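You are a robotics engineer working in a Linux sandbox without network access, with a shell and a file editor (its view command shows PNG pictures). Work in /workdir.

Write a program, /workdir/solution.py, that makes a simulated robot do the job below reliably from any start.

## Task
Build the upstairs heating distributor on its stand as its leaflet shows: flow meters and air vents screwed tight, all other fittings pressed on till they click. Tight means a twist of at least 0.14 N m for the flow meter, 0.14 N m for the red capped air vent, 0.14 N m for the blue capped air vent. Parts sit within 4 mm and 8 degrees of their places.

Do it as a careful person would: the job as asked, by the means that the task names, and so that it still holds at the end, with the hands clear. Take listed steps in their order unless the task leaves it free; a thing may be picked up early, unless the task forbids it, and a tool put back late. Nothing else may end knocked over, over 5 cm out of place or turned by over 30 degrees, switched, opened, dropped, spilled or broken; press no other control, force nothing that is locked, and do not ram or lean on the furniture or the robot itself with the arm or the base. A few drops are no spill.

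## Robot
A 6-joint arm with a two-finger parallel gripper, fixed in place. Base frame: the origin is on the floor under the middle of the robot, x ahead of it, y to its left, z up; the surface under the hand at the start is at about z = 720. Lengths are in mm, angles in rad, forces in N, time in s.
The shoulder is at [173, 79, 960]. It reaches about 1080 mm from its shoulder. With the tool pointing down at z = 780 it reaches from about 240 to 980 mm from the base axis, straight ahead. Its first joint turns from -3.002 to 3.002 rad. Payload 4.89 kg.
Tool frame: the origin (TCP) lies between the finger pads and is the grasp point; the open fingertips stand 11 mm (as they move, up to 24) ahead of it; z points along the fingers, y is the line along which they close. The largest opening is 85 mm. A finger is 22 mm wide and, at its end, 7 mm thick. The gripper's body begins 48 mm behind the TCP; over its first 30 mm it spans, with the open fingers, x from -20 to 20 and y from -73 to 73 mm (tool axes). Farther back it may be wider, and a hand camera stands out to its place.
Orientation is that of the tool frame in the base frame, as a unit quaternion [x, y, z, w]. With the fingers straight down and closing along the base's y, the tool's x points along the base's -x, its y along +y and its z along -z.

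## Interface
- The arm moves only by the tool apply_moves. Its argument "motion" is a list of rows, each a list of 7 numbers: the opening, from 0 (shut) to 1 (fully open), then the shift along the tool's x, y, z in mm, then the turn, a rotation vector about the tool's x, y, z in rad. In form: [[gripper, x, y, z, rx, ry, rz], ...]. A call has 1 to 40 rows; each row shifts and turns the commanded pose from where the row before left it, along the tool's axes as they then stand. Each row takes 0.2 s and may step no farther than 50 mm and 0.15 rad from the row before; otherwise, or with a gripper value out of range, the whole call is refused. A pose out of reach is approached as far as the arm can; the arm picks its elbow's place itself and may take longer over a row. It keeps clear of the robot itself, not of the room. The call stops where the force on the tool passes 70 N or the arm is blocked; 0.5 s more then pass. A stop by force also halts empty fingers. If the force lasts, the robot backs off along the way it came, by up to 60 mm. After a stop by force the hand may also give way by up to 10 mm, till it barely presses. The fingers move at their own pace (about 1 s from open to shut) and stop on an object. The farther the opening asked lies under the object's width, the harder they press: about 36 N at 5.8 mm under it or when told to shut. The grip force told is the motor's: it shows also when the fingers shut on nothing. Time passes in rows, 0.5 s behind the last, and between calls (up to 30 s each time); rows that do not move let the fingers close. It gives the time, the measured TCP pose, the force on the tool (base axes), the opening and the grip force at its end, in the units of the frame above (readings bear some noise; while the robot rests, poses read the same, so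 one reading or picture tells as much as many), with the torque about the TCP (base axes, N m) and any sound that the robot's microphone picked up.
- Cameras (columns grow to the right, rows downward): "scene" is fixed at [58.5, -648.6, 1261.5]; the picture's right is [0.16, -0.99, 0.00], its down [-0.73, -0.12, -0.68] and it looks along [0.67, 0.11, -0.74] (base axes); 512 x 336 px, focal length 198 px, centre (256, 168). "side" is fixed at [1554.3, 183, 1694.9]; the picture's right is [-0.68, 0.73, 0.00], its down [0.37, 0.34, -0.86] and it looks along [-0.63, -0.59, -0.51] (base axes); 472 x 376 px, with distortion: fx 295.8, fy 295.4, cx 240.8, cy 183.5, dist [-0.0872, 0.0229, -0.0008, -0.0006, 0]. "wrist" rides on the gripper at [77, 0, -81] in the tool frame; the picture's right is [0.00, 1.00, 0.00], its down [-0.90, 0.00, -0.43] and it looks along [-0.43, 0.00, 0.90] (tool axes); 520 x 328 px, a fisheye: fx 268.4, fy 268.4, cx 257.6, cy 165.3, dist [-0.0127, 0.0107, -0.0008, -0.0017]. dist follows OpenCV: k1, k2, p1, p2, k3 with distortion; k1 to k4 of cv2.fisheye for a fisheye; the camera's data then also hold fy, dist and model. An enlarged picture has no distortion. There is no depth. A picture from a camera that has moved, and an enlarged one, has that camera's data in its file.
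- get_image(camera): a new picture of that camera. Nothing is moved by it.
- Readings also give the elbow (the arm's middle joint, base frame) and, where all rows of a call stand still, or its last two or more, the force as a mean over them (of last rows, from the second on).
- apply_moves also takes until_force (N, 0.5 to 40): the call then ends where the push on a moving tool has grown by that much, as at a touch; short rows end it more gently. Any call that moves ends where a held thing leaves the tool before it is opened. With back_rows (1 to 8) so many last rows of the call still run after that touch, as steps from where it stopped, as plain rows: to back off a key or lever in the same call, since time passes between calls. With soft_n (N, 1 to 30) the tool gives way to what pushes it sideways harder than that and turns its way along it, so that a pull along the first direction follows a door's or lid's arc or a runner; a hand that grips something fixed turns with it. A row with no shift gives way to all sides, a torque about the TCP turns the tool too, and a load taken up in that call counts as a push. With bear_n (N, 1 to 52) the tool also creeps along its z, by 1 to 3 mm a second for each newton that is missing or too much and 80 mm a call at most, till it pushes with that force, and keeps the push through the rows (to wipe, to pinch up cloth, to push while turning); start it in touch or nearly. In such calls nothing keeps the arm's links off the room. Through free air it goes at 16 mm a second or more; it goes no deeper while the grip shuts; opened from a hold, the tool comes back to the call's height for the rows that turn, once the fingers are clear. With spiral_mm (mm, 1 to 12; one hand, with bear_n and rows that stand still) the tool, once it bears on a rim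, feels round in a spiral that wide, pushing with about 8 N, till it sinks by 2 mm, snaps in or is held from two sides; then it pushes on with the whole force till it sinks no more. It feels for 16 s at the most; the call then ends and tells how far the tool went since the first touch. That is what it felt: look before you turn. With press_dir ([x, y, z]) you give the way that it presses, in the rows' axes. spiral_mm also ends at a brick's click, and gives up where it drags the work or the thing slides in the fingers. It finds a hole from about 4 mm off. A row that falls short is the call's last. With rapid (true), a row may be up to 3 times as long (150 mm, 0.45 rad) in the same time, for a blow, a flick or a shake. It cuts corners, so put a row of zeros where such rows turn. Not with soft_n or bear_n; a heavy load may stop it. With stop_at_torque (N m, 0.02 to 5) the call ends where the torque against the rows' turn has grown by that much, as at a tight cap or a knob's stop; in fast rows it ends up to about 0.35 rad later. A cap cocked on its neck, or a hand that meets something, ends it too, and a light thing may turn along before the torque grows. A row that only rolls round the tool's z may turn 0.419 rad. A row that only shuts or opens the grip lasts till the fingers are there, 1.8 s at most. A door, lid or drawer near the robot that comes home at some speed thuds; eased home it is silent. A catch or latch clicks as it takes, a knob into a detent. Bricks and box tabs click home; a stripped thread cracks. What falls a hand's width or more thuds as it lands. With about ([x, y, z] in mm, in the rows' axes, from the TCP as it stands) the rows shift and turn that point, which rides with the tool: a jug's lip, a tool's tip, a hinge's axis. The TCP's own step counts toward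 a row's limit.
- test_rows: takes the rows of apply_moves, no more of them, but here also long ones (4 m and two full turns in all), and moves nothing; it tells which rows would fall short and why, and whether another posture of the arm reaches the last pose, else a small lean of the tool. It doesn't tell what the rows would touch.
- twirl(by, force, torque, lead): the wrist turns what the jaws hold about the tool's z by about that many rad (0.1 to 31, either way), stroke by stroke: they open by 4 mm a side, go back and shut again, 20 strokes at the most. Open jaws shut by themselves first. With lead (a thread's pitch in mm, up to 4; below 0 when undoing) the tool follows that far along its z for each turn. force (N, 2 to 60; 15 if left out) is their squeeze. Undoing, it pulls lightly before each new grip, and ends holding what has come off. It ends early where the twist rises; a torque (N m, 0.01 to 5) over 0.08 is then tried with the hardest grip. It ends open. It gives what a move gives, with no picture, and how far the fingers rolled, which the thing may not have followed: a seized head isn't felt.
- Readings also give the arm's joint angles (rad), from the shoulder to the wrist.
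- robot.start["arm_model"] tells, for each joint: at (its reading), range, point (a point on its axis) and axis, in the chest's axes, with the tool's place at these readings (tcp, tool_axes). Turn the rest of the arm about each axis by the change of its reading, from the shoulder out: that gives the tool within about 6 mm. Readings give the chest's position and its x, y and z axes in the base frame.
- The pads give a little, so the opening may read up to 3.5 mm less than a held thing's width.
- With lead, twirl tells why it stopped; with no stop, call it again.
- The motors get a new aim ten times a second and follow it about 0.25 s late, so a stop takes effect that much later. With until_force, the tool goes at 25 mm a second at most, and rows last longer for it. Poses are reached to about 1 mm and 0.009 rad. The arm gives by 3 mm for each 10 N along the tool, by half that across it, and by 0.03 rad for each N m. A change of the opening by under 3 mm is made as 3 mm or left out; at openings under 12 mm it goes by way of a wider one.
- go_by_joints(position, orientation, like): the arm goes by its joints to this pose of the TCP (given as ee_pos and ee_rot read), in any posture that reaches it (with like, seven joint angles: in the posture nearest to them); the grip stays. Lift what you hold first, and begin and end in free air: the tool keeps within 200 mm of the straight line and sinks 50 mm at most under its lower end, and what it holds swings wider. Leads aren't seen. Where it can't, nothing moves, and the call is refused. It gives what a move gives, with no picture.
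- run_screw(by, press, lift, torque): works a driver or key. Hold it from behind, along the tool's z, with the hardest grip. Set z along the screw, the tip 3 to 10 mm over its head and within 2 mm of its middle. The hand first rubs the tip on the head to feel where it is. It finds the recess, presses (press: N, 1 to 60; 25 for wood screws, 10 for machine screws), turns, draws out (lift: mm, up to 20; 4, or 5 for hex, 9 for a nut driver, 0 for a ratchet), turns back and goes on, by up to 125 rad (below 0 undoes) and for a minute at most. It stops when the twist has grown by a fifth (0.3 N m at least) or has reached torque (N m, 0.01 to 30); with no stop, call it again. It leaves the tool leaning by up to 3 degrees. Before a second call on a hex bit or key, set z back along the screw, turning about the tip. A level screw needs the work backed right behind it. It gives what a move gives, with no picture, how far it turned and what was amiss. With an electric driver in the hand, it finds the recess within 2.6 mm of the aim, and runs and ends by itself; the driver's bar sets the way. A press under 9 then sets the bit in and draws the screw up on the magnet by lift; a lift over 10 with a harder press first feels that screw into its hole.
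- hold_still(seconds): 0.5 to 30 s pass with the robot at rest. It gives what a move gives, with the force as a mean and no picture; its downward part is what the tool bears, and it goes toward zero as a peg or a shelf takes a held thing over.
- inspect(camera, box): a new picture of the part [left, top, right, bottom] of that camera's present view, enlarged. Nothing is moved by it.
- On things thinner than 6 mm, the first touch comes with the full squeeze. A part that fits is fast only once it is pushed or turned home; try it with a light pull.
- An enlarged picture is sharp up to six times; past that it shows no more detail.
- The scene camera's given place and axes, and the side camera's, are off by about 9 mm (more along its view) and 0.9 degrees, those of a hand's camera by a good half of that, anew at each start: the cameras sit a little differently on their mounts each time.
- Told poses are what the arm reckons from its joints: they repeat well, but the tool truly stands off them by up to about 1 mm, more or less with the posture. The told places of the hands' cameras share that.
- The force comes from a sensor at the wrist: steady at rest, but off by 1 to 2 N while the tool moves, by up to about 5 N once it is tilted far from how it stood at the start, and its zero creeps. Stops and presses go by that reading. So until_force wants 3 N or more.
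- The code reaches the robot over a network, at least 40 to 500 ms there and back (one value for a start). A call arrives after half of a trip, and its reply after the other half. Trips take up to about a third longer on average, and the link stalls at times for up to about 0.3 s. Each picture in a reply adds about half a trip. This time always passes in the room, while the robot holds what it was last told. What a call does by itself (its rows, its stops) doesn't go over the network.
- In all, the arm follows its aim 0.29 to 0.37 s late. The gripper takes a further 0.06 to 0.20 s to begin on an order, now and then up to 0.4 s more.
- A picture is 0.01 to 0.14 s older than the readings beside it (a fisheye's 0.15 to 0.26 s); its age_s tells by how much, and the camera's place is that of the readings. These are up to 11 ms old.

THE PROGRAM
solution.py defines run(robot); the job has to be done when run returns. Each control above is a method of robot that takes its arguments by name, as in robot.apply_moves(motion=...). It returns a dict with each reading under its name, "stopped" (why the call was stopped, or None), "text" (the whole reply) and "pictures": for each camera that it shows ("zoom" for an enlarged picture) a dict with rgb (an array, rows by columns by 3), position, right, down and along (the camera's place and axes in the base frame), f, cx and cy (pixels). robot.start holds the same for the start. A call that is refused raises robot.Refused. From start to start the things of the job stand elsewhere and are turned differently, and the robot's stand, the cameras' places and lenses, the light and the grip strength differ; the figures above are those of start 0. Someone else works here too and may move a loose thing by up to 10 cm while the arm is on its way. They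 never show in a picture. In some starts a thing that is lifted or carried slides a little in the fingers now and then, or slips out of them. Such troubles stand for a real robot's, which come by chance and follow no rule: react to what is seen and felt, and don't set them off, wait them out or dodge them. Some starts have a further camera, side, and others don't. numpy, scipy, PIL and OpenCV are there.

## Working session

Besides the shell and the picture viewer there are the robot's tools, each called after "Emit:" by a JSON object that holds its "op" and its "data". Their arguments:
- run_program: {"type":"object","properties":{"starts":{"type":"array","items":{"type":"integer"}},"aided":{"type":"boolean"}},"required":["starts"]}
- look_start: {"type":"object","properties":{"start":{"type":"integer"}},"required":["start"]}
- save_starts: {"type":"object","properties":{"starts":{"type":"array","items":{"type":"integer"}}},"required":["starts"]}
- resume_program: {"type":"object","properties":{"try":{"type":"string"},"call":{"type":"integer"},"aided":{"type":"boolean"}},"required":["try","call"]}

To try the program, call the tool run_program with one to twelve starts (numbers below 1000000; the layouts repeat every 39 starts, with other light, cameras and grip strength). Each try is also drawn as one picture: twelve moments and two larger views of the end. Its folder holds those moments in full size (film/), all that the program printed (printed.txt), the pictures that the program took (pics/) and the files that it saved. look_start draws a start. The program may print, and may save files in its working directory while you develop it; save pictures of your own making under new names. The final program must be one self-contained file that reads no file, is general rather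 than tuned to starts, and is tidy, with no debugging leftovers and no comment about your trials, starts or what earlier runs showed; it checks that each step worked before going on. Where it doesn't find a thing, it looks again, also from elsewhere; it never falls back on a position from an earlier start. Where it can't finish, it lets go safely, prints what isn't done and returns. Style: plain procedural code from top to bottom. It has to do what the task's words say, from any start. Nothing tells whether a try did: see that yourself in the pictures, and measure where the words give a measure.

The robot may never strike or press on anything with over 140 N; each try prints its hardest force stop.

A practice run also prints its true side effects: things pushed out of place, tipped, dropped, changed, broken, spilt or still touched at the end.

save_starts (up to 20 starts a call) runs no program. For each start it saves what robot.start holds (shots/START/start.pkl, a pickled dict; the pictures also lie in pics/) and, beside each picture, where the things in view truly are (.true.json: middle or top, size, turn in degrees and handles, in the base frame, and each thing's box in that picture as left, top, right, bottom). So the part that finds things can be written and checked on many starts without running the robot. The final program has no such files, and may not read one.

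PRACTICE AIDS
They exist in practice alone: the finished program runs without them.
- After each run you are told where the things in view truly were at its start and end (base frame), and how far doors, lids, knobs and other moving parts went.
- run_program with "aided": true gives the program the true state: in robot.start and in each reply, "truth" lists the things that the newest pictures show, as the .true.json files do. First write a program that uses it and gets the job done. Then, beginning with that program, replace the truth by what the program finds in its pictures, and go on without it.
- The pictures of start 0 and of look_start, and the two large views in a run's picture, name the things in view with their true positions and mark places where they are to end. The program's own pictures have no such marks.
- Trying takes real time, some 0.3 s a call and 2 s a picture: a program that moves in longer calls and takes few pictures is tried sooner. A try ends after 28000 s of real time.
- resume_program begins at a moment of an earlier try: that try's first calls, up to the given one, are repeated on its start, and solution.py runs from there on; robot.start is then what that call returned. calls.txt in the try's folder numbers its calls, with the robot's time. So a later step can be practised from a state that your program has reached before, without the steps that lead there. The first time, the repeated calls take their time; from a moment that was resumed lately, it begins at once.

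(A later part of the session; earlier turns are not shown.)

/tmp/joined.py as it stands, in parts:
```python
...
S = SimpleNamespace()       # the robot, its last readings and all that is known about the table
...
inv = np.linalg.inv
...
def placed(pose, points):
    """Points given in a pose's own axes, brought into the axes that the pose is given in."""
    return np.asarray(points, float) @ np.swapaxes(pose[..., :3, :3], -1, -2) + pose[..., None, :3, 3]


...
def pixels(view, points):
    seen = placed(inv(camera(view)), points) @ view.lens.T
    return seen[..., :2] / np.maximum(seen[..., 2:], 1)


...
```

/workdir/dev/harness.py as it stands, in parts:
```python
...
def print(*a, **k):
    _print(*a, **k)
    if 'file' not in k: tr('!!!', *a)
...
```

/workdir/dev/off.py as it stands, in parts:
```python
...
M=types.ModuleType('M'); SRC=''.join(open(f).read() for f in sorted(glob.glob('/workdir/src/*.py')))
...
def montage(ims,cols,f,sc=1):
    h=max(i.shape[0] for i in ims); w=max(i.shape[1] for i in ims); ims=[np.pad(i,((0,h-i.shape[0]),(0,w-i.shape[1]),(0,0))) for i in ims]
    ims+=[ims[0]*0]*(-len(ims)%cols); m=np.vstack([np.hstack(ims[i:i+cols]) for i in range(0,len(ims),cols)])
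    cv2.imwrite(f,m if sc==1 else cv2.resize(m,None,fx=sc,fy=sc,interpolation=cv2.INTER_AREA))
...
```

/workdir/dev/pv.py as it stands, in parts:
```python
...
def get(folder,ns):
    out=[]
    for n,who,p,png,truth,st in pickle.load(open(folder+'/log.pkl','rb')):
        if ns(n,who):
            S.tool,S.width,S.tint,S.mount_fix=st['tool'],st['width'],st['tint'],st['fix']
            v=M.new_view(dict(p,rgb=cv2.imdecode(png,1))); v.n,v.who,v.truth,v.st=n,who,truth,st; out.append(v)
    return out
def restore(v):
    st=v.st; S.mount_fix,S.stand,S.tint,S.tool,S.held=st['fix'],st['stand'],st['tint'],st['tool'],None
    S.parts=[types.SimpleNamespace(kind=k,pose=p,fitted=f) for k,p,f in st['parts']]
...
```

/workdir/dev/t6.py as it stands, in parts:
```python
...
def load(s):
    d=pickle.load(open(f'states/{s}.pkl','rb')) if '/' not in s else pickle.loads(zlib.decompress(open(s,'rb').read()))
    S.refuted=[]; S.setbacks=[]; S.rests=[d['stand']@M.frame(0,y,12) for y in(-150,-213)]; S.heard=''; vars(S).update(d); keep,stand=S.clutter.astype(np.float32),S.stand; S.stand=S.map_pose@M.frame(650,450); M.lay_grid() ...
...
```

```bash
cd /workdir && cat src/f_find.py
```

```text
# ------------------------------------------------------------------------------------------------ finding things

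ON_SEAT = .25       # the least match of a fitting that stands on its seat


def rise():
    """Lifts the hand high over the table."""
    posture = posture_of(S.aim)
    posture[2] += max(0, TOP + 480 - S.aim[2, 3])
    posture[1] = min(posture[1], np.sqrt(800 ** 2 - posture[2] ** 2))
    sweep(tool_at(posture))


def find_stand():
    """Looks down for the stand, first where the hand is, then from over other parts of the table that it has seen."""
    facing, seen = np.arctan2(*(S.aim[:3, 3] - SHOULDER)[1::-1]), []
    for share, reach in ((.5, 600), (.25, 600), (.75, 600), (.5, 600), (.3, 800), (.7, 800), (.5, 800)):
        below, S.tint = frame(*SHOULDER[:2], TOP, facing), None
        view = view_from(*placed(below, [(560, 0, 600), (reach, 0, 0)]), facing + np.pi, 225)
        S.stand = spot_stand(view)
        if S.stand is not None:
            return
        plane = plane_under(view)
        x, y, _ = (plane[bare_table(view, plane)] - SHOULDER).T
        seen += list(np.arctan2(y, x)[abs(np.hypot(x, y) - 660) < 120])
        facing = np.quantile(seen or [facing], share)
    raise RuntimeError('the stand is nowhere to be seen')


def scan():
    """Two rows of overlapping views of the whole table, and some of the stand."""
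    stations = [((x, -110, 500), (x, -110, 0), -90, 170) for x in range(-420, 481, 150)]
    stations += [((x, 170, 520), (x, 170, 0), 90, 190) for x in range(480, -421, -150)]
    stations += [((x, y, 440), (-20, -70, 20), heading, 135)
                 for x, y, heading in ((-150, -70, 90), (0, 60, 45), (150, -70, 0), (0, -200, 45), (-60, -40, 180))]
    yaw = np.arctan2(S.stand[1, 0], S.stand[0, 0])
    rise()
    return [view_from(*placed(S.stand, [eye, target]), yaw + heading * DEG, half)
            for eye, target, heading, half in stations]


def spot_missing(views, wary=False):
    """Gives poses to the missing parts that the views show, and takes their outlines off the map of clutter."""
    missing = [part for part in S.parts if part.pose is None]
    for part in missing:
        if family(part.kind) == 'bar':
            part.pose = spot_bar(part.kind, views)
    strangers = spot_fittings(views, wary)
    for part in missing:
        if part.pose is not None:
            near = (gap_to(height_map(solids_of(SHAPES[part.kind], part.pose)) > 0) < 12) & (S.clutter < 75)
            if family(part.kind) == 'bar':
                offsets = abs(placed(inv(levelled(part.pose)), S.grid)[..., :2] - (-35, 0))
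                rests, near = ((offsets < size).all(-1) & (S.clutter < 75) for size in ((220, 45), (45, 40)))
                S.clutter[rests] = S.clutter[rests].clip(0, 20)
            S.clutter[near] = 0
            S.bare |= near & S.table
    without_specks = cv2.morphologyEx(S.clutter, cv2.MORPH_OPEN, np.ones((5, 5), np.uint8))
    S.clutter = np.where(S.clutter < 70, without_specks, S.clutter)
    return strangers


def survey():
    rise()
    find_stand()
    views = scan()
    if calibrate(views) > 1.5:
        raise RuntimeError('the views do not agree with each other')
    S.stand = fit([evidence(view, STAND, S.stand, [], 25) for view in views[-5:]], STAND, S.stand, 2, .1)[0]
    lay_grid()
    map_clutter(views)
    map_leaflets()
    S.refuted = 3 * spot_missing(views)
    map_other_work()
    S.rests = [bar.pose for bar in S.parts[:2] if bar.pose is not None]
    S.surveyed = True


def search(part):
    """Looks for a missing part: round the place where it was last seen, from several sides, then all over the table."""
    if part.last_seen is not None:
        ground, views, part.last_seen = np.r_[part.last_seen[:2], TOP + 20], [], None
        for distance, slant, turn in ((380, 0, 0), (330, 25, 90), (300, 25, 90), (260, 38, 90)):
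            views.append(look_at(ground, distance, 165, S.aim @ frame(yaw=turn * DEG), slant))
            if len(views) > 1:
                spot_missing(views, True)
            if part.pose is not None:
                return
        for seat in SEATS[2:]:
            if seat[0] == part.kind and not is_filled(seat) and norm((seat_pose(seat)[:3, 3] - ground)[:2]) < 40:
                pose, match = match_on_seat(part, seat_pose(seat), views)
                if match > ON_SEAT:
                    part.pose = pose
                    return
    spot_missing(scan())


def refute(part):
    """Gives up what was believed about a part's pose. It will be looked for from there."""
    part.pose, part.last_seen = None, middle(part)
    S.refuted.append(part.last_seen)


def recheck(part, like):
    """Looks closely at a loose part and corrects its pose. Gives the view, or None if the part isn't there."""
    rough, part.last_seen, bar = part.pose, middle(part), family(part.kind) == 'bar'
    view = look_at(placed(rough, [(0, 0, 34)])[0], 240, 165, like) if bar else look_at(middle(part), 200, 120, like)
    if bar:
        pose, match = fit_bar(part.kind, rough, [view], (0, 1, 5))
        seen = match > .2
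    elif part.last_seen[2] > TOP + 50:
        pose, match = match_on_seat(part, rough, [view])
        seen = match > ON_SEAT
    else:
        match = match_part(part.kind, placed(rough, [anchor_of(part.kind)])[0], [view], known_solids(part),
                           np.arccos(rough[2, 2].clip(-1, 1)))
        pose, seen = match.pose, match.trust > 2.4 and norm(middle(match) - middle(part)) < 45
    if not seen:
        refute(part)
        S.setbacks.append(view.tool)
        return None
    part.pose = along_needle(part.kind, pose, [view])
    return view


def confirm(part, views):
    """Refines a part's pose with a last view from over it. Raises if that doesn't show it."""
    shape = SHAPES[part.kind]
    if family(part.kind) == 'bar':
        pose = fit_bar(part.kind, part.pose, views, (0, 1, 2, 4, 5))[0]
        match = fit_bar(part.kind, pose, views[-1:], ())[1]
    else:
        patches = [evidence(view, shape, part.pose, known_solids(part), 15) for view in views]
        pose = fit(patches, shape, part.pose, .7, .1)[0]
        match = quality(patches[-1:], shape, pose)[0]
    if match < -.15:
        raise RuntimeError(f'the {part.kind} is no longer where it was')
    part.pose = along_needle(part.kind, pose, views)


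def measure_bar(bar, seat):
    """Measures the pose of a bar on the stand, and tells whether it lies right down in its cradles."""
    point = placed(seat, [(0, 0, 34)])[0]
    views = [look_at(point, 220, 150, S.stand @ frame(yaw=yaw) @ DOWN) for yaw in (np.pi / 2, -np.pi / 2)]
    bar.pose, match = fit_bar(bar.kind, seat, views, (0, 1, 2, 4, 5))
    off = inv(seat) @ bar.pose
    if match < .2:
        bar.pose, bar.last_seen = None, point
    elif (abs(off[:3, 3]) < 4.5).all() and abs(off[2, 0]) < 2 * DEG:
        bar.pose = fit_bar(bar.kind, seat, views, (0, 1, 5))[0]
        return True
    return False
```

```bash
cd /workdir && cat src/g_work.py
```

```text
# ------------------------------------------------------------------------------------------------------ handling

THREAD_PITCH, THREAD_TURN, TIGHT = 2, 18.5, .2      # mm, rad from the first bite to the stop, N m
SHIFTS = (0, 1.5, -1.5, 3, -3)                      # where a thing is tried that doesn't go in at once
RIM = 9.5                                           # a fitting that stops higher over its seat is on the stud's rim


def take(move, view):
    """Comes down over a part, shuts the fingers on it and lifts it."""
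    part, grasp = move.part, move.grasp
    S.opening, part.misses = grasp.across + grasp.spare, part.misses + 1
    travel(backed_off(part.pose @ grasp.pose, STANDOFF))
    confirm(part, [view, picture(165 if family(part.kind) == 'bar' else 130)])
    goal = part.pose @ grasp.pose
    if norm(turn_between(S.aim, goal)) > .4:
        raise RuntimeError(f'the {part.kind} is not turned as it seemed')
    sweep(backed_off(goal, STANDOFF - 10))
    if lower(goal, 7, 3) > 2.5:
        raise RuntimeError(f'a finger met something beside the {part.kind}')
    grip(grasp.width - 8)
    if not grasp.width - 4.5 < S.width < grasp.width + 2.5:
        grip(max(S.width + 8, grasp.across + grasp.spare))
        refute(part)
        raise RuntimeError(f'the fingers did not shut on the {part.kind} as they should')
    missed = (inv(S.tool) @ goal)[:3, 3]
    S.held, S.hold = part, frame(missed[0], 0, missed[2]) @ inv(grasp.held)
    back_off(STANDOFF)
    part.misses = 0


def let_go(pose):
    """Opens the fingers, leaves the load at a pose and rises."""
    S.held.pose, S.held = pose, None
    grip(S.width + 10)
    back_off(STANDOFF)


def bring(goal):
    """Carries the load over a pose and tells where the tool has to go to put it there."""
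    travel(backed_off(goal @ inv(S.hold), 45 if family(S.held.kind) == 'bar' else 30))
    S.heard = ''
    return goal @ inv(S.hold)


def set_down(pose):
    """Puts the load down on the table."""
    goal = bring(pose)
    if lower(goal, 4, 6, 5) > 7 and lower(goal, 8, 6, 5) > 7 and pose is not S.held.pose:
        S.clutter = np.maximum(S.clutter, height_map(solids_of(SHAPES[S.held.kind], pose)))
        raise RuntimeError(f'something lies where the {S.held.kind} was to go')
    let_go(pose)


def hop_down(goal, force, beyond, hop=7):
    """Lifts the load a little, moves it over a goal close by and lowers it there. Tells how far above it ends."""
    if height_over(goal) < 25:
        sweep(backed_off(goal, height_over(goal) + hop))
    return lower(goal, force, 12, beyond)


def feel_along(goal, way, rim):
    """Lowers the load gently, and while it stops on a rim, again a little to either side. Ends at the deepest goal."""
    heights = []
    for shift in SHIFTS:
        heights.append(hop_down(frame(*shift * way) @ goal, 10, 8))
        if heights[-1] < rim:
            break
    deepest = frame(*SHIFTS[np.argmin(heights)] * way) @ goal
    if min(heights) < heights[-1]:
        hop_down(deepest, 10, 8)
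    return deepest


def lay_in(bar):
    """Lowers a bar into its cradles, feeling along where a collar catches on one of them."""
    seat = next(seat_pose(seat) for seat in SEATS if seat[0] == bar.kind)
    feel_along(bring(seat), seat[:3, 0], 3.5)
    let_go(seat)
    bar.fitted = measure_bar(bar, seat)
    if not bar.fitted:
        raise RuntimeError(f'the {bar.kind} does not lie right in its cradles')


def push(part, stroke):
    """Pushes a fitting along the table. It then has to be found again."""
    travel(backed_off(stroke.start, STANDOFF))
    if lower(stroke.start, 6, 6) < 3:
        expected = frame(*stroke.length * stroke.way) @ part.pose
        S.clutter = np.maximum(S.clutter, height_map(solids_of(SHAPES[part.kind], expected)))
        part.pose, part.last_seen = None, middle(part) + stroke.length * stroke.way
        follow(frame(*np.outer(stroke.way, np.arange(3, stroke.length + 16, 3))) @ stroke.start, until_force=6)
        sweep(frame(*-8 * stroke.way) @ S.aim)
    back_off(STANDOFF)


def nudge(part):
    """Pushes a fitting with the shut fingertips to where it can be taken. Tells whether there was a way."""
    part.misses = 0
    stroke = family(part.kind) != 'bar' and finger_stroke(part)
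    if not stroke or stroke.cost == np.inf:
        return False
    grip(0)
    push(part, stroke)
    return True


def clicked():
    return max(S.heard.rfind('snap'), S.heard.rfind('click')) > S.heard.rfind('pop')


def find_stud(goal):
    """Lowers the load onto its stud, feeling round if it stops on the rim. Gives the tool's goal as it was felt."""
    if lower(goal, 10, 15, 3) < RIM or clicked():
        return goal
    follow(np.array([S.aim] * 3), bear_n=10, spiral_mm=5, press_dir=(-UP @ S.aim[:3, :3]).tolist())
    if height_over(goal) > RIM + 1 and not clicked():
        raise RuntimeError(f'the {S.held.kind} did not find its stud')
    return backed_off(S.tool, -height_over(goal))


def push_home(part, seat):
    """Pushes with the shut fingertips on the top of a fitting that sits on its seat."""
    top = placed(seat, [(0, 0, 16 if family(part.kind) == 'handle' else 2 * MIDDLE[part.kind][2])])[0]
    goal = frame(*top - S.aim[:3, 3]) @ S.aim @ frame(z=-finger_reach(0))
    grip(0)
    sweep(backed_off(goal, 20))
    lower(goal, 38, 8, 18)
    back_off(STANDOFF)


def press_on(part, seat):
    """Presses the load onto its seat till it clicks; with the fingertips if it slides in the grip first.

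    A clip has no stud to guide it: it is felt over its cradle, and pressed at several places along the bar.
    """
    clip, goal = part.kind == 'clip', bring(seat)
    goal = feel_along(goal, seat[:3, 1], 7.5) if clip else find_stud(goal)
    for shift in SHIFTS if clip else [0]:
        if not clicked():
            hop_down(frame(*shift * seat[:3, 0]) @ goal, 26, 11, 7 if clip else 3)
    if height_over(goal) > 7 and not clicked():
        raise RuntimeError(f'the {part.kind} does not go down on its seat')
    let_go(seat)
    if not clicked():
        push_home(part, seat)
    part.fitted = clicked()
    if not part.fitted:
        raise RuntimeError(f'the {part.kind} did not click')


def twirl(by):
    """Turns the fitting on its thread. Tells whether the twist has grown till it is tight."""
    note(S.robot.twirl(by=by, force=15, torque=TIGHT, lead=THREAD_PITCH * np.sign(by)))
    S.opening = S.width
    return 'torque asked for' in (S.reply['stopped'] or '')


def screw_on(part, seat):
    """Sets the load on its thread and turns it till it is tight. One that binds early is turned back off."""
    goal, wide = find_stud(bring(seat)), S.width + 10
    S.held, part.pose, rolled = None, seat, 0
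    for by in (3, 31, 31):
        tight = twirl(by)
        rolled += S.reply['fingers rolled']
        if tight:
            break
        S.opening = max(S.width, wide)
        height = goal[2, 3] + max(THREAD_TURN - rolled, 0) * THREAD_PITCH / (2 * np.pi)
        move_freely(np.array([S.aim, backed_off(S.aim, height - S.aim[2, 3])]))
    part.fitted = tight and rolled > .6 * THREAD_TURN
    if tight and not part.fitted:
        twirl(-rolled - 2)
        grip(wide)
    back_off(STANDOFF)
    if not part.fitted:
        raise RuntimeError(f'the {part.kind} did not screw down')


def carry_out(move, view):
    kind = family(move.part.kind)
    take(move, view)
    if not move.final:
        set_down(move.goal)
        if kind == 'bar':       # it rolls as it is let go
            move.part.pose, move.part.last_seen = None, middle(move.part)
    elif kind == 'bar':
        lay_in(move.part)
    elif kind in SCREWED:
        screw_on(move.part, move.goal)
    else:
        press_on(move.part, move.goal)


def move_part(part, seat, move):
    """Looks at a part, plans its move anew from what is seen, and makes it. Tells whether there was a way.

    One that has escaped the fingers again and again is pushed elsewhere instead.
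    """
    view = recheck(part, part.pose @ move.grasp.pose if move else None)
    if not view or (part.misses > 2 and nudge(part)):
        return True
    move = plan(part, seat)
    if move:
        carry_out(move, view)
    return bool(move)


def recover():
    """Gets the hand empty and clear after a setback.

    A bar that it holds goes on the stand, and a fitting back where it was; if that keeps failing, straight down.
    """
    back_off(STANDOFF)
    if hindered():          # the elbow rises as the hand comes up and in
        follow(in_steps(posture_of(S.aim) + np.outer((0, 1), (0, -60, 100, 0, 0, 0)), 47, .14))
    if S.held and S.upsets > 2:
        lower(backed_off(S.aim, TOP - S.aim[2, 3]), 5, 30)
        let_go(S.tool @ S.hold)
    elif S.held and family(S.held.kind) == 'bar' and abs(S.hold[1, 1]) > .9:
        lay_in(S.held)
    elif S.held:
        set_down(S.held.pose)
    S.upsets = 0


def mislaid():
    """The parts that have gone from where they were last seen and haven't been looked for yet."""
    return [part for part in S.parts if part.pose is None and part.last_seen is not None]


def make_room(part, radius):
    """Moves the nearest loose fitting round a part away. Tells whether there was one that could be moved."""
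    others = sorted(loose_parts(), key=lambda other: norm(middle(other) - middle(part)))[1:]
    for other in [other for other in others if norm(middle(other) - middle(part)) < radius]:
        move = plan(other)
        if move and move_part(other, None, move):
            return True
    return False


def work_on(part, seat, move):
    """Makes a part's next move or, if the fingers can't get at it, makes way for that."""
    if not (move_part(part, seat, move) or make_room(part, 130) or nudge(part)):
        raise RuntimeError(f'the fingers find no way to the {part.kind}')


def advance(seat):
    """Does the next thing that it takes to fill a seat."""
    kind, pose = seat[0], seat_pose(seat)
    loose = [part for part in loose_parts() if part.kind == kind]
    if mislaid() or not loose:
        search((mislaid() + [part for part in S.parts if part.kind == kind and part.pose is None])[0])
        return
    options = [(part, plan(part, pose)) for part in loose]
    part, move = min(options, key=lambda option: option[1].cost if option[1] else np.inf)
    work_on(part, pose, move)


def draw_in():
    """Does the next thing that it takes to get all fittings near, by hand or with the return bar as a rake."""
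    bar = S.parts[1]
    if mislaid() or not bar.fitted:
        advance(SEATS[1])
        return
    far = sorted(filter(lies_far, loose_parts()), key=lambda part: distance_out(middle(part)))
    for part in far:
        move = plan_fetching(part)
        if move and move_part(part, None, move):
            return
    if not recheck(far[0], None) or plan_fetching(far[0]):
        return
    move = plan_raking(bar, far[0])
    if (move is None or move.cost > 12) and make_room(far[0], 170):
        return
    move = move or next(filter(None, (plan_raking(bar, part) for part in far[1:])), None)
    if move is None:
        raise RuntimeError(f'the {far[0].kind} is out of reach')
    bar.fitted = False
    view = recheck(bar, bar.pose @ move.grasp.pose)
    if view:
        take(move, view)
        for part in far:
            map_room(part)
            stroke = bar_stroke(part, S.hold)
            if stroke.cost < max(move.cost + 2, 13):
                push(part, stroke)
        lay_in(bar)


def persist(action, done, attempts):
    """Repeats an action till it is done, recovering from each setback. Tells whether it got done."""
    for _ in range(attempts):
        try:
            if S.upsets:
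                recover()
            if done():
                return True
            action()
        except (RuntimeError, S.robot.Refused) as setback:
            print(f'Setback: {setback}.')
            S.upsets += 1
            S.setbacks.append(S.heading_for)
    return done()


def clear_site():
    """Moves the loose fittings away that the distributor would hem in."""
    for part in loose_parts():
        persist(lambda: search(mislaid()[0]) if mislaid() else work_on(part, None, plan(part)),
                lambda: not mislaid() and (part.pose is None or not hemmed_in(part)), 6)


def fill_seat(seat):
    return persist(lambda: advance(seat), lambda: is_filled(seat), 14)


def assemble():
    """Goes through the leaflet's steps, and tells whether all got done. No step is begun before the last is whole."""
    for step in STEPS:
        clear_site()
        left_over = [seat for seat in step if not fill_seat(seat)]
        if not all(map(fill_seat, left_over)):
            return False
        if step is STEPS[0]:
            persist(draw_in, lambda: S.parts[1].fitted and not mislaid() and not any(map(lies_far, loose_parts())), 32)
            if not fill_seat(SEATS[1]):
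                return False
    return True


def run(robot):
    S.robot, S.held, S.opening, S.heard, S.upsets, S.setbacks = robot, None, 85, '', 0, []
    S.tint, S.mount_fix, S.refuted, S.surveyed = None, np.eye(4), [], False
    S.parts = [SimpleNamespace(kind=kind, pose=None, last_seen=None, fitted=False, misses=0) for kind, _, _ in SEATS]
    note(robot.start)
    S.heading_for = S.tool
    done = persist(survey, lambda: S.surveyed, 3) and assemble()
    persist(rise, lambda: S.aim[2, 3] > TOP + 400, 5)
    if not done:
        print('Not done. Still to be put on:', ', '.join(part.kind for part in S.parts if not part.fitted))
```

```bash
cd /workdir && cat dev/build.py dev/harness.py dev/off.py dev/t6.py dev/t36.py dev/ed.py dev/pv.py; ls dev states | head -150
```

```text
# build.py [final] [state=FILE] [pre=CODE] [code=CODE]
import sys,glob,base64,re
src=''.join(open(f).read() for f in sorted(glob.glob('/workdir/src/*.py')))
if 'final' not in sys.argv:
    opt=dict(a.split('=',1) for a in sys.argv[1:])
    if 'state' in opt:
        opt['call']=int(re.search(r'state_(\d+)',opt['state']).group(1)); opt['state']=base64.b64encode(open(opt['state'],'rb').read()).decode()
    src+='\nOPT = '+repr(opt)+'\n'+open('/workdir/dev/harness.py').read()
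compile(src,'solution.py','exec'); open('/workdir/solution.py','w').write(src); print(len(src.splitlines()),'lines')


# ===== dev harness
import pickle, base64, zlib, os, sys, traceback
np.set_printoptions(precision=1, suppress=True, linewidth=200)
LOG = []; TRACE = open('trace.txt', 'w')
def tr(*a): print(*a, file=TRACE, flush=True)
PLAIN = ('hardest press of base, trunk or arm so far','stops so far','t','ee_pos','ee_rot','ft_force','torque','width','finger_force','joint angles','elbow','chest position','chest axes','mean force',"joints allow a turn about the tool's z of")
DROP = {}
def bars_only(start):
    rng = np.random.default_rng(int(abs(start['ee_pos'][0]) * 10) + OPT.get('seed', 0))
    DROP.update({'flow bar': rng.integers(4, 13), 'return bar': rng.integers(4, 11)})
    globals()['assemble'] = lambda: all([fill_seat(s) for s in SEATS[:2]])
class Spy:
    def __init__(s, robot): s.r, s.start, s.Refused, s.n = robot, robot.start, robot.Refused, OPT.get('call', 0)
    def __getattr__(s, name):
        def call(**kw):
            fell = name == 'apply_moves' and DROP and S.held and S.held.kind in DROP and len(kw) == 1 and len(kw['motion']) > 1
            if fell:
                k = DROP[S.held.kind]; DROP[S.held.kind] -= len(kw['motion']); fell = k < len(kw['motion'])
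            if fell:
                del DROP[S.held.kind]; kw['motion'] = [row if i < k else [.6] + row[1:] for i, row in enumerate((kw['motion'] + [[0] * 7] * 3)[:k + 3])]
            r = getattr(s.r, name)(**kw); s.n += 1
            if fell: r['stopped'] = 'left the tool'; tr('!!! TEST DROP', k)
            who = [f.name for f in traceback.extract_stack()[:-1] if f.name not in ('follow','move_freely','call','run','_run','assemble','fill_seat','carry_out','wrapped','persist','<lambda>','advance','move_part') and f.filename.endswith('solution.py')]
            who = '/'.join(who[-3:])
            if 'truth' in r: S.truth = r['truth']
            if name == 'inspect':
                p = r['pictures']['zoom']
                state = dict(tool=S.tool, width=S.width, held=S.held and S.held.kind, hold=getattr(S, 'hold', None), fix=S.mount_fix, tint=S.tint, stand=getattr(S, 'stand', None), parts=[(q.kind, q.pose, q.fitted) for q in S.parts])
                LOG.append((s.n, who, {k: v for k, v in p.items() if k != 'rgb'}, cv2.imencode('.png', np.ascontiguousarray(p['rgb'], np.uint8))[1], r.get('truth'), state))
                tr(s.n, who, 'picture', truth_of(S.held.kind, S.tool @ S.hold, True) if S.held else '')
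            elif 't' in r:
                extra = ['STOP' if 'changed by as much' in l else l[:260] for l in r['text'].split('\n') if l.split(':')[0] not in PLAIN and l]
                tr(s.n, who, len(kw.get('motion', [])), {k: v for k, v in kw.items() if k not in ('motion', 'press_dir')} or '', 't', r['t'], r['ee_pos'], 'F', r['ft_force'], 'T', r['torque'], 'w', r['width'], *extra)
            return r
        return call
NAMES = {'clip':'saddle clip','meter':'flow meter','red vent':'red capped air vent','blue vent':'blue capped air vent','actuator':'valve actuator','red dial':'red dial thermometer','blue dial':'blue dial thermometer'}
def truth_of(kind, pose, tool=False):
    c = placed(pose, [MIDDLE[kind]])[0]
    tt = [x for x in getattr(S, 'truth', []) if x['name'] == NAMES.get(kind, kind) or ('handle' in kind and 'handle' in x['name'] and kind.split()[0] in x['name'])]
    if not tt: return f'{kind}: no truth'
    x = min(tt, key=lambda x: norm(c - x['centre'])); e = x['centre'] - c
    ax = pose[:3, 2] if abs(pose[2, 2]) < .7 else pose[:3, 0]
    return f"{kind}: truth-belief {e @ S.tool[:3, :3] if tool else e} yaw {x['yaw']} vs {np.degrees(np.arctan2(ax[1], ax[0])):.0f} tilt {x['tilt']} vs {np.degrees(np.arccos(pose[2, 2].clip(-1, 1))):.0f}"
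def wrap(name, after=None, before=None):
    f = globals()[name]
    def wrapped(*a, **k):
        if before: before(*a)
        r = f(*a, **k)
        if after: after(r, *a)
        return r
    globals()[name] = wrapped
def state():
    d = {k: v for k, v in vars(S).items() if k not in ('robot', 'room', 'heights', 'grid', 'leaflets', 'reply', 'truth', 'filled', 'views')}
    d['clutter'] = S.clutter.round().astype(np.uint16)
    return zlib.compress(pickle.dumps(d))
def checkpoint(*a): open(f'state_{S.robot.n:04d}.bin', 'wb').write(state()); tr('=== checkpoint', S.robot.n, a[0][0] if a else '', 'cpu', round(time.process_time()), 'wall', round(time.time() - T0))
wrap('fill_seat', before=checkpoint)
wrap('recheck', after=lambda r, part, *a: tr('   recheck', r is not None, truth_of(part.kind, part.pose) if part.pose is not None else None))
wrap('measure_bar', after=lambda r, bar, seat: bar.pose is not None and tr('   bar', r, (inv(S.stand) @ bar.pose)[:3, 3], truth_of(bar.kind, bar.pose)))
wrap('search', after=lambda r, part: tr('!!! search', part.kind, part.pose is not None and (placed(inv(S.stand), [middle(part)])[0], truth_of(part.kind, part.pose))))
wrap('draw_in', before=checkpoint)
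wrap('push', before=lambda p, k: tr('--- push', p.kind, 'c', round(k.cost, 1), k.length, k.way @ S.stand[:3, :3], 'toolz', (inv(S.stand) @ k.start)[:3, 2], placed(inv(S.stand), [middle(p)])[0], round(distance_out(middle(p))), 'axis', (inv(S.stand) @ p.pose)[:3, 2]), after=lambda r, p, most: p.pose is None and tr('--- raked to', placed(inv(S.stand), [p.last_seen])[0]))
wrap('lower', after=lambda r, *a: tr('   above', round(r, 1)))
wrap('carry_out', before=lambda m, view: tr('--- move', m.part.kind, 'final' if m.final else 'to spot', 'cost', round(m.cost, 1), 'w', m.grasp.width, m.grasp.spare, 'swing', round(m.grasp.swing / DEG), 'from', placed(inv(S.stand), [middle(m.part)])[0], 'to', (inv(S.stand) @ m.goal)[:3, 3]))
_print = print
def print(*a, **k):
    _print(*a, **k)
    if 'file' not in k: tr('!!!', *a)
_run = run; T0 = time.time()
def run(robot):
    spy = Spy(robot)
    try:
        if 'state' in OPT:
            d = pickle.loads(zlib.decompress(base64.b64decode(OPT['state']))); S.refuted, S.upsets, S.rests = [], 0, [d['stand'] @ frame(0, y, 12) for y in (-150, -213)]; vars(S).update(d); S.robot = spy; [vars(p).setdefault('misses', 0) for p in S.parts]
            keep, stand = S.clutter.astype(np.float32), S.stand; S.stand = S.map_pose @ frame(650, 450); lay_grid(); S.clutter, S.stand = keep, stand; map_leaflets(); map_other_work()
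            note(robot.start, S.aim)
            exec(OPT.get('code', 'assemble()'), globals())
        else:
            globals()['START'] = robot.start; exec(OPT.get('pre', ''), globals())
            _run(spy)
    except (Exception, SystemExit):
        print(traceback.format_exc()[-900:])
    finally:
        pickle.dump(LOG, open('log.pkl', 'wb'))
        print('filled', sum(p.fitted for p in S.parts), 't', S.reply['t'], 'cpu', round(time.process_time()), 'wall', round(time.time() - T0))
# offline helpers: load the source parts as one module
import sys,glob,types,pickle,time,numpy as np,cv2
from scipy.spatial.transform import Rotation as Rot
np.set_printoptions(precision=2,suppress=True,linewidth=200)
M=types.ModuleType('M'); SRC=''.join(open(f).read() for f in sorted(glob.glob('/workdir/src/*.py')))
open('/tmp/joined.py','w').write(SRC); exec(compile(SRC,'/tmp/joined.py','exec'),M.__dict__); S=M.S
NAMES={'saddle clip':'clip','flow meter':'meter','red capped air vent':'red vent','blue capped air vent':'blue vent','valve actuator':'actuator','flow bar':'flow bar','return bar':'return bar','red dial thermometer':'red dial','blue dial thermometer':'blue dial'}
def overlay(view,solids,im=None,col=(0,255,255)):
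    im=view.rgb[...,::-1].copy() if im is None else im
    for c,p in solids:
        cv2.polylines(im,[cv2.convexHull(np.round(M.pixels(view,c)*16).clip(-9e4,9e4).astype(np.int32))],True,col,1,cv2.LINE_AA,4)
    return im
PAL=np.array([[0,160,0],[0,0,255],[255,60,0],[0,180,255],[255,255,255],[130,130,130],[120,0,120],[0,0,0]],float)
def paintim(view): return np.clip(view.paints.astype(float)/100@PAL,0,255).astype(np.uint8)
def montage(ims,cols,f,sc=1):
    h=max(i.shape[0] for i in ims); w=max(i.shape[1] for i in ims); ims=[np.pad(i,((0,h-i.shape[0]),(0,w-i.shape[1]),(0,0))) for i in ims]
    ims+=[ims[0]*0]*(-len(ims)%cols); m=np.vstack([np.hstack(ims[i:i+cols]) for i in range(0,len(ims),cols)])
    cv2.imwrite(f,m if sc==1 else cv2.resize(m,None,fx=sc,fy=sc,interpolation=cv2.INTER_AREA))
def heat(H): return cv2.applyColorMap(np.clip(np.sqrt(H[::-1].clip(0)/300)*255,0,255).astype(np.uint8),cv2.COLORMAP_TURBO)
def views_of(folder):
    "all logged pictures of a run as views, with call number, caller, truth and state"
    out=[]
    for n,who,p,png,truth,st in pickle.load(open(folder+'/log.pkl','rb')):
        S.tool,S.width,S.tint,S.mount_fix=st['tool'],st['width'],st['tint'],st['fix']
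        v=M.new_view(dict(p,rgb=cv2.imdecode(png,1))); v.n,v.who,v.truth,v.st=n,who,truth,st; out.append(v)
    return out
# offline planning test on saved survey states: t6.py N...
import sys; sys.path.insert(0,'dev')
from off import *
import zlib
cv2.setNumThreads(1)
def load(s):
    d=pickle.load(open(f'states/{s}.pkl','rb')) if '/' not in s else pickle.loads(zlib.decompress(open(s,'rb').read()))
    S.refuted=[]; S.setbacks=[]; S.rests=[d['stand']@M.frame(0,y,12) for y in(-150,-213)]; S.heard=''; vars(S).update(d); keep,stand=S.clutter.astype(np.float32),S.stand; S.stand=S.map_pose@M.frame(650,450); M.lay_grid(); S.clutter,S.stand=keep,stand; S.held=None; M.map_leaflets(); M.map_other_work(); [vars(p).setdefault('misses',0) for p in S.parts]
def sp(c): return M.placed(np.linalg.inv(S.stand),[c])[0,:2].round()
class Fake:
    t=0
    def apply_moves(s,motion,**kw):
        T=S.aim.copy()
        for r in motion:
            assert np.linalg.norm(r[1:4])<50 and np.linalg.norm(r[4:])<.15,r
            D=np.eye(4); D[:3,3]=r[1:4]; D[:3,:3]=Rot.from_rotvec(r[4:]).as_matrix(); T=T@D
        s.t+=.2*len(motion)+.7
        return dict(ee_pos=T[:3,3],ee_rot=Rot.from_matrix(T[:3,:3]).as_quat(),width=S.opening+(8 if S.held else 0),stopped=None,text='')
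def do(m):
    p,g=m.part,m.grasp; txt=f" {p.kind[:5]}{'>' if not m.final else '='}{m.cost:.0f}"+('' if m.final or m.goal[2,2]>.9 else 'L')
    try:
        M.look_at(M.middle(p),300 if 'bar' in p.kind else 200,100,p.pose@g.pose); S.opening=g.width+g.spare
        M.travel(M.backed_off(p.pose@g.pose,M.STANDOFF)); S.held,S.hold=p,np.linalg.inv(g.held); S.width=g.width; S.opening=g.width-8
        M.travel(M.backed_off(m.goal@g.held,45 if 'bar' in p.kind else 30))
    except RuntimeError as e: txt+=' !!'+str(e)
    if m.final and M.family(p.kind) in M.SCREWED:
        M.map_room(p); c=M.clearance(m.goal@g.pose@M.frame(yaw=M.ALL_ROUND),g.width+14); c=c[c>-90].min()
        if c<-1.5: txt+=f'(twirl {c:.0f})'
    if 'bar' in p.kind:
        q=M.placed(np.linalg.inv(p.pose),S.grid); S.clutter[(abs(q[...,1])<32)&(q[...,0]>-260)&(q[...,0]<195)&(abs(abs(q[...,0])-102)>14)&(S.clutter<70)]=0
    S.held=None; p.pose=m.goal; p.fitted=m.final; S.aim=S.tool=M.backed_off(m.goal@g.held,M.STANDOFF)
    return txt
def dry():
    S.robot=Fake(); S.opening=85; M.picture=lambda half: None; M.bare_table=lambda v,g: np.zeros(g.shape[:2],bool); out=''; n=0; t=time.time()
    for step in M.STEPS:
        for p in M.loose_parts():
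            if M.hemmed_in(p):
                m=M.plan(p); out+=' RESCUE'+(do(m) if m else f' {p.kind} {sp(M.middle(p))} NO PLAN'); n+=1
        for seat in step:
            kind=seat[0]; txt=''; worst=0
            for k in range(5):
                loose=[p for p in M.loose_parts() if p.kind==kind]; moves=[M.plan(p,M.seat_pose(seat)) for p in loose]
                if not any(moves):
                    p=[p for p in S.parts if p.kind==kind and not p.fitted][0]; worst=99
                    txt+=f' {kind} NO PLAN '+str(None if p.pose is None else (sp(M.middle(p)),np.linalg.norm((M.middle(p)-M.SHOULDER)[:2]).round())); p.pose=M.seat_pose(seat); p.fitted=True; break
                m=min(filter(None,moves),key=lambda m:m.cost); txt+=do(m); n+=1; worst=max(worst,m.cost-(0 if m.final else 10 if m.goal[2,2]>.9 else 28))
                if m.final: break
            if worst>18 or k>2 or '!' in txt or '(' in txt or '-v' in sys.argv: out+=' |'+txt
    print(n,'moves; travel %.0f cpu %.0f'%(S.robot.t,time.time()-t),out,flush=True)
if __name__=='__main__':
    for s in sys.argv[1:]:
        if s[0]!='-': load(s); print(s,end=': '); dry()
# collects the searches for fallen bars with their views and truth -> states/bars.pkl
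import sys; sys.path.insert(0,'dev')
from t13 import *
out=[]
for run in sorted(sum((glob.glob(f'runs/{r}_start*') for r in sys.argv[1:]),[])):
    L={l[0]:l for l in pickle.load(open(run+'/log.pkl','rb'))}; lines=open(run+'/trace.txt').read().split('\n'); cur=[]; case=None; seen=set()
    for l in lines:
        m=re.match(r'(\d+) (\S+) picture',l)
        if m and 'search' in m[2]: cur.append(int(m[1])); case=None
        elif m and case and len(case['close'])<2: case['close'].append(int(m[1]))
        elif 'grip' in l or 'Setback' in l: case=None
        if l.startswith('!!! search'):
            kind=' '.join(l.split()[2:4])
            if 'bar' in kind and cur:
                t=[x for n in cur for x in L[n][4] or [] if x['name']==kind]
                key=t and (kind,tuple(t[0]['centre']))
                if t and key not in seen: seen.add(key); case=dict(run=run,kind=kind,far=cur,close=[],truth=t[0]); out.append(case)
            cur=[]
pickle.dump(out,open('states/bars.pkl','wb')); print(len(out))
for c in out: print(c['run'][5:],c['kind'][:4],c['far'],c['close'],c['truth']['tilt'],end=' | ')
def sub(f,a,b):
    f='/workdir/src/'+f; s=open(f).read(); assert a in s,(f,a); open(f,'w').write(s.replace(a,b,1))
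def swap(f,name,new):
    "replaces a top-level function"
    import re
    f='/workdir/src/'+f; s=open(f).read(); m=re.search(r'^def '+name+r'\(.*?(?=^\S|\Z)',s,re.S|re.M); m2=re.search(r'^def '+name+r'\([^\n]*\n(?:(?:[ ][^\n]*)?\n)*',s,re.M)
    assert m2,name; old=m2[0]; tail=old[len(old.rstrip('\n')):]; open(f,'w').write(s.replace(old,(new.strip('\n')+tail) if new else '',1))
# picture viewer: pv.py folder:call,call ...  [-o overlay] [-p paints] [c=cols] [s=scale]
import sys; sys.path.insert(0,'dev')
from off import *
def get(folder,ns):
    out=[]
    for n,who,p,png,truth,st in pickle.load(open(folder+'/log.pkl','rb')):
        if ns(n,who):
            S.tool,S.width,S.tint,S.mount_fix=st['tool'],st['width'],st['tint'],st['fix']
            v=M.new_view(dict(p,rgb=cv2.imdecode(png,1))); v.n,v.who,v.truth,v.st=n,who,truth,st; out.append(v)
    return out
def restore(v):
    st=v.st; S.mount_fix,S.stand,S.tint,S.tool,S.held=st['fix'],st['stand'],st['tint'],st['tool'],None
    S.parts=[types.SimpleNamespace(kind=k,pose=p,fitted=f) for k,p,f in st['parts']]
if __name__=='__main__':
    ims=[]; o=dict(a.split('=') for a in sys.argv[1:] if '=' in a)
    for a in sys.argv[1:]:
        if ':' not in a: continue
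        f,ns=a.split(':'); ns=[int(x) for x in ns.split(',')]
        for v in get('runs/'+f.replace('s','_start'),lambda n,w:n in ns):
            restore(v); im=v.rgb[...,::-1].copy()
            if '-o' in sys.argv:
                overlay(v,M.known_solids(),im)
                if v.st['held']: overlay(v,M.solids_of(M.SHAPES[v.st['held']],v.tool@v.st['hold']),im,(255,0,255))
            cv2.putText(im,f'{f}:{v.n}',(5,20),0,.7,(255,255,0),2); ims.append(im)
            if '-p' in sys.argv: ims.append(paintim(v))
    montage(ims,int(o.get('c',3)),'view/a.png',float(o.get('s',1)))
dev:
ba.py
build.py
ed.py
harness.py
lay.py
mont.py
off.py
pv.py
rect.py
reg.sh
survey_main.py
t1.py
t10.py
t11.py
t12.py
t13.py
t14.py
t15.py
t16.py
t17.py
t18.py
t19.py
t2.py
t20.py
t21.py
t22.py
t23.py
t24.py
t25.py
t26.py
t27.py
t28.py
t29.py
t3.py
t30.py
t31.py
t32.py
t33.py
t34.py
t35.py
t36.py
t4.py
t5.py
t6.py
t7.py
t8.py
t9.py
tile.py
tt.py
tv.py
x0.py
x1.py
x2.py

states:
0.pkl
1.pkl
10.pkl
11.pkl
12.pkl
13.pkl
14.pkl
15.pkl
16.pkl
17.pkl
18.pkl
19.pkl
2.pkl
20.pkl
21.pkl
22.pkl
23.pkl
24.pkl
25.pkl
26.pkl
27.pkl
28.pkl
29.pkl
3.pkl
30.pkl
31.pkl
32.pkl
33.pkl
34.pkl
35.pkl
36.pkl
37.pkl
38.pkl
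4.pkl
5.pkl
6.pkl
8.pkl
9.pkl
D0.pkl
D1.pkl
D10.pkl
D11.pkl
D12.pkl
D13.pkl
D14.pkl
D15.pkl
D16.pkl
D17.pkl
D18.pkl
D19.pkl
D2.pkl
D20.pkl
D21.pkl
D22.pkl
D23.pkl
D24.pkl
D25.pkl
D26.pkl
D27.pkl
D28.pkl
D29.pkl
D3.pkl
D30.pkl
D31.pkl
D32.pkl
D33.pkl
D34.pkl
D35.pkl
D36.pkl
D37.pkl
D38.pkl
D4.pkl
D5.pkl
D6.pkl
D8.pkl
D9.pkl
bars.pkl
```

```bash
cd /workdir && cat > dev/t37.py <<'E'
import sys; sys.path.insert(0,'dev')
from pv import *
C=pickle.load(open('states/bars.pkl','rb'))
for i,c in enumerate(C):
    t=c['truth']; v=get(c['run'],lambda n,w:n==c['far'][0])[0]; restore(v)
    print(i,c['run'][5:],c['kind'][:4],c['far'] if len(c['far'])<6 else len(c['far']),c['close'],'tilt',t['tilt'],'yaw',round((t['yaw']-np.degrees(np.arctan2(S.stand[1,0],S.stand[0,0]))+180)%360-180),M.placed(np.linalg.inv(S.stand),[t['centre']])[0].round())
print(C[0]['truth'])
E
python dev/t37.py; cat dev/t13.py dev/t21.py
```

```text
0 033_start83 retu [89, 91] [93, 95] tilt 67 yaw 0 [-32. -97.  23.]
1 033_start83 retu [105, 107] [109, 111] tilt 66 yaw -180 [  34. -170.   34.]
2 033_start83 retu [121, 123] [125, 127] tilt 68 yaw -180 [  36. -169.   34.]
3 033_start83 retu [169, 171] [173, 175] tilt 67 yaw -180 [  37. -170.   34.]
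4 034_start83 retu [89, 91] [93, 95] tilt 67 yaw 0 [-32. -97.  23.]
5 035_start83 retu [89, 91] [93, 95] tilt 67 yaw 0 [-32. -97.  23.]
6 035_start83 retu [105, 107] [109, 111] tilt 59 yaw -180 [  33. -172.   35.]
7 035_start83 retu [134, 136] [138, 140] tilt 0 yaw 179 [  34. -209.   30.]
8 036_start137 retu [97, 99] [101] tilt 99 yaw 1 [ -38. -273.   20.]
9 038_start0 flow [56, 58] [60] tilt 93 yaw 1 [-42.   0.  34.]
10 038_start12 flow [55, 57] [59, 61] tilt 50 yaw 0 [-34.  46.  95.]
11 038_start12 flow [133, 135] [137, 139] tilt 49 yaw 0 [-33.  47.  95.]
12 038_start13 flow [55, 57] [59] tilt 0 yaw 0 [-35.  -4.  41.]
13 038_start14 flow [55, 57] [59, 61] tilt 0 yaw 0 [ -34. -149.   30.]
14 038_start14 retu [85, 87] [89, 91] tilt 70 yaw 0 [ -33. -228.   33.]
15 038_start14 retu [101, 103] [105, 107] tilt 62 yaw 0 [ -33. -232.   35.]
16 038_start14 retu [117, 119] [121, 123] tilt 64 yaw 0 [ -33. -231.   34.]
17 038_start14 retu [133, 135] [137, 139] tilt 0 yaw 0 [ -33. -210.   30.]
18 038_start17 flow [55, 57] [59] tilt 90 yaw 2 [ -33. -143.   31.]
19 038_start2 flow [55, 57] [59] tilt 116 yaw 0 [-34. -99.  21.]
20 038_start2 retu [105, 107] [109] tilt 90 yaw -1 [ -33. -154.   28.]
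21 038_start20 flow [55, 57] [59, 61] tilt 47 yaw 0 [-33.  43.  95.]
22 038_start20 flow [94, 96] [98, 100] tilt 46 yaw 0 [-34.  42.  94.]
23 038_start20 retu [147, 149] [151, 153] tilt 0 yaw 0 [-33. -47.  47.]
24 038_start20 flow [165, 167] [169, 171] tilt 0 yaw 0 [ -33. -210.   30.]
25 038_start20 retu [178, 180] [182, 184] tilt 0 yaw 0 [-33. -46.  47.]
26 038_start27 flow [54, 56] [58, 60] tilt 0 yaw -4 [ -32. -149.   30.]
27 038_start27 retu [84, 86, 88] [90] tilt 0 yaw 0 [ -33. -219.   30.]
28 038_start33 flow [56, 58] [60, 62] tilt 79 yaw 0 [ -33. -161.   32.]
29 038_start33 flow [69, 71] [73, 75] tilt 90 yaw 0 [ -33. -162.   28.]
30 038_start33 flow [85, 87] [89] tilt 16 yaw -1 [ -33. -145.   34.]
31 038_start33 retu [123, 125] [127, 129] tilt 0 yaw 0 [ -33. -216.   30.]
32 038_start33 retu [136, 138] [140, 142] tilt 0 yaw 0 [ -33. -213.   30.]
33 038_start5 flow [55, 57] [59] tilt 63 yaw 0 [-33. -96.  23.]
34 038_start5 retu [105, 107] [109, 111] tilt 0 yaw 2 [ -34. -216.   30.]
35 038_start6 flow [55, 57] [59, 61] tilt 0 yaw 0 [ -35. -154.   30.]
36 038_start6 retu [85, 87] [89, 91] tilt 120 yaw 0 [-34. -99.  21.]
37 038_start6 retu [102, 104] [106, 108] tilt 122 yaw -180 [  33. -230.   33.]
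38 038_start6 retu [118, 120] [122, 124] tilt 59 yaw 0 [ -33. -234.   35.]
39 038_start6 retu [166, 168] [170, 172] tilt 0 yaw 0 [ -33. -205.   30.]
40 038_start6 retu [179, 181] [] tilt 74 yaw -1 [ -33. -225.   33.]
41 038_start9 flow [55, 57] [59] tilt 115 yaw 0 [ -33. -101.   21.]
{'name': 'return bar', 'centre': [709.0, -332.0, 743.0], 'size': [417.0, 41.0, 58.0], 'yaw': 45.0, 'tilt': 67, 'foot_top_z': [712.0, 773.0]}
# where the arm was when it leant on something: t13.py run call ...
import sys; sys.path.insert(0,'dev')
from t12 import *
import glob,re
def state_before(run,call):
    fs=sorted(glob.glob(run+'/state_*.bin')); return ([f for f in fs if int(f[-8:-4])<=call] or fs[:1])[-1]
if __name__=='__main__':
  ims=[]
  for a in sys.argv[1:]:
    r,call=a.split(':'); run='runs/'+r.replace('s','_start'); call=int(call); load(state_before(run,call))
    log=[l for l in pickle.load(open(run+'/log.pkl','rb')) if l[0]<call][-1]; tool=log[5]['tool'].copy()
    line=[l for l in open(run+'/trace.txt') if l.startswith(f'{call} ')][0]; tool[:3,3]=eval(re.search(r' t [\d.]+ (\[.*?\])',line)[1])
    im=mapim(); post=M.posture_of(tool); c,rad=M.arm_balls(post); g=M.room_at(c)-rad; k=np.argsort(g)[:3]
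    print(a,'posture',post.round(2),'span %.0f'%M.span_of(post),'gaps',[(int(i),round(g[i],1),M.placed(np.linalg.inv(S.stand),[c[i]])[0].round().tolist()) for i in k],'top',S.heights.max())
    for p,q in zip(c,rad): cv2.circle(im,px(p),int(q/2.5*2),(255,255,255),1)
    ims.append(im[:420,200:900])
  montage(ims,2,'view/a.png')
import sys; sys.path.insert(0,'dev')
from t13 import *
from pv import get
def at(run,call):
    load(state_before(run,call)); l=[l for l in pickle.load(open(run+'/log.pkl','rb')) if l[0]<=call][-1]; st=l[5]
    for p,(k,pose,f) in zip(S.parts,st['parts']): p.pose,p.fitted=pose,f
    S.aim=S.tool=st['tool']; return st
def explain(start,goal,width,ld):
    ends=M.posture_of(np.array([start,goal])); print(ends)
    for lift in (None,0,30,60,100,150,210,280,360):
        chain=ends
        if lift is not None:
            raised=ends.copy(); raised[:,2]=min(ends[:,2].max()+lift,520); raised[:,1]=np.minimum(raised[:,1],np.sqrt(808**2-raised[:,2]**2)); chain=np.array([ends[0],*raised,ends[1]])
        poses=np.concatenate([[start],M.in_steps(chain,12,.07)]); gaps=M.clearance(poses,width,ld)
        away=[np.linalg.norm(poses[:,:3,3]-poses[e,:3,3],axis=1) for e in (0,-1)]
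        wanted=np.minimum(18,np.minimum(gaps[0]+away[0]/5,gaps[-1]+away[1]/5)-3); i=(gaps-np.minimum(wanted,3)).argmin()
        print(lift,gaps[0],gaps[-1],i,len(poses),gaps[i],wanted[i].round(),M.posture_of(poses[i]),M.placed(np.linalg.inv(S.stand),[poses[i,:3,3]]))
if __name__=='__main__':
  for run,call,kind,where,seat in (('runs/031_start84',545,'actuator',(270,81),15),('runs/031_start92',47,'clip',(-49,154),None)):
    at(run,call); p=min((p for p in M.loose_parts() if p.kind==kind),key=lambda p:np.linalg.norm(sp(M.middle(p))-where))
    m=M.plan(p,M.seat_pose(M.SEATS[seat]) if seat else None); print(m.cost,m.grasp.swing/M.DEG,sp(m.goal[:3,3]))
    start=M.backed_off(p.pose@m.grasp.pose,60); S.held,S.hold=p,np.linalg.inv(m.grasp.held); M.map_room(); goal=M.backed_off(m.goal@m.grasp.held,30)
    explain(start,goal,m.grasp.width,M.placed(S.hold,M.load_points(kind)))
```

```bash
cd /workdir && cat > dev/t38.py <<'E'
import sys; sys.path.insert(0,'dev')
from pv import *
C=pickle.load(open('states/bars.pkl','rb'))
ims=[]
for i in map(int,sys.argv[1:]):
    c=C[i]
    for v in get(c['run'],lambda n,w:n in c['far'][-1:]+c['close'][:1]):
        restore(v); uv=M.pixels(v,np.array([c['truth']['centre']]))[0].astype(int); im=v.rgb[...,::-1].copy()
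        cv2.putText(im,f"{i} tilt {c['truth']['tilt']}",(5,20),0,.7,(255,255,0),2); ims.append(im); print(im.shape)
montage(ims,4,'view/a.png',.75)
E
python dev/t38.py 0 9 10 12 18 19
```

```text
(520, 520, 3)
(520, 520, 3)
(520, 520, 3)
(520, 520, 3)
(520, 520, 3)
(520, 520, 3)
(520, 520, 3)
(520, 520, 3)
(520, 520, 3)
(520, 520, 3)
(520, 520, 3)
(520, 520, 3)
```

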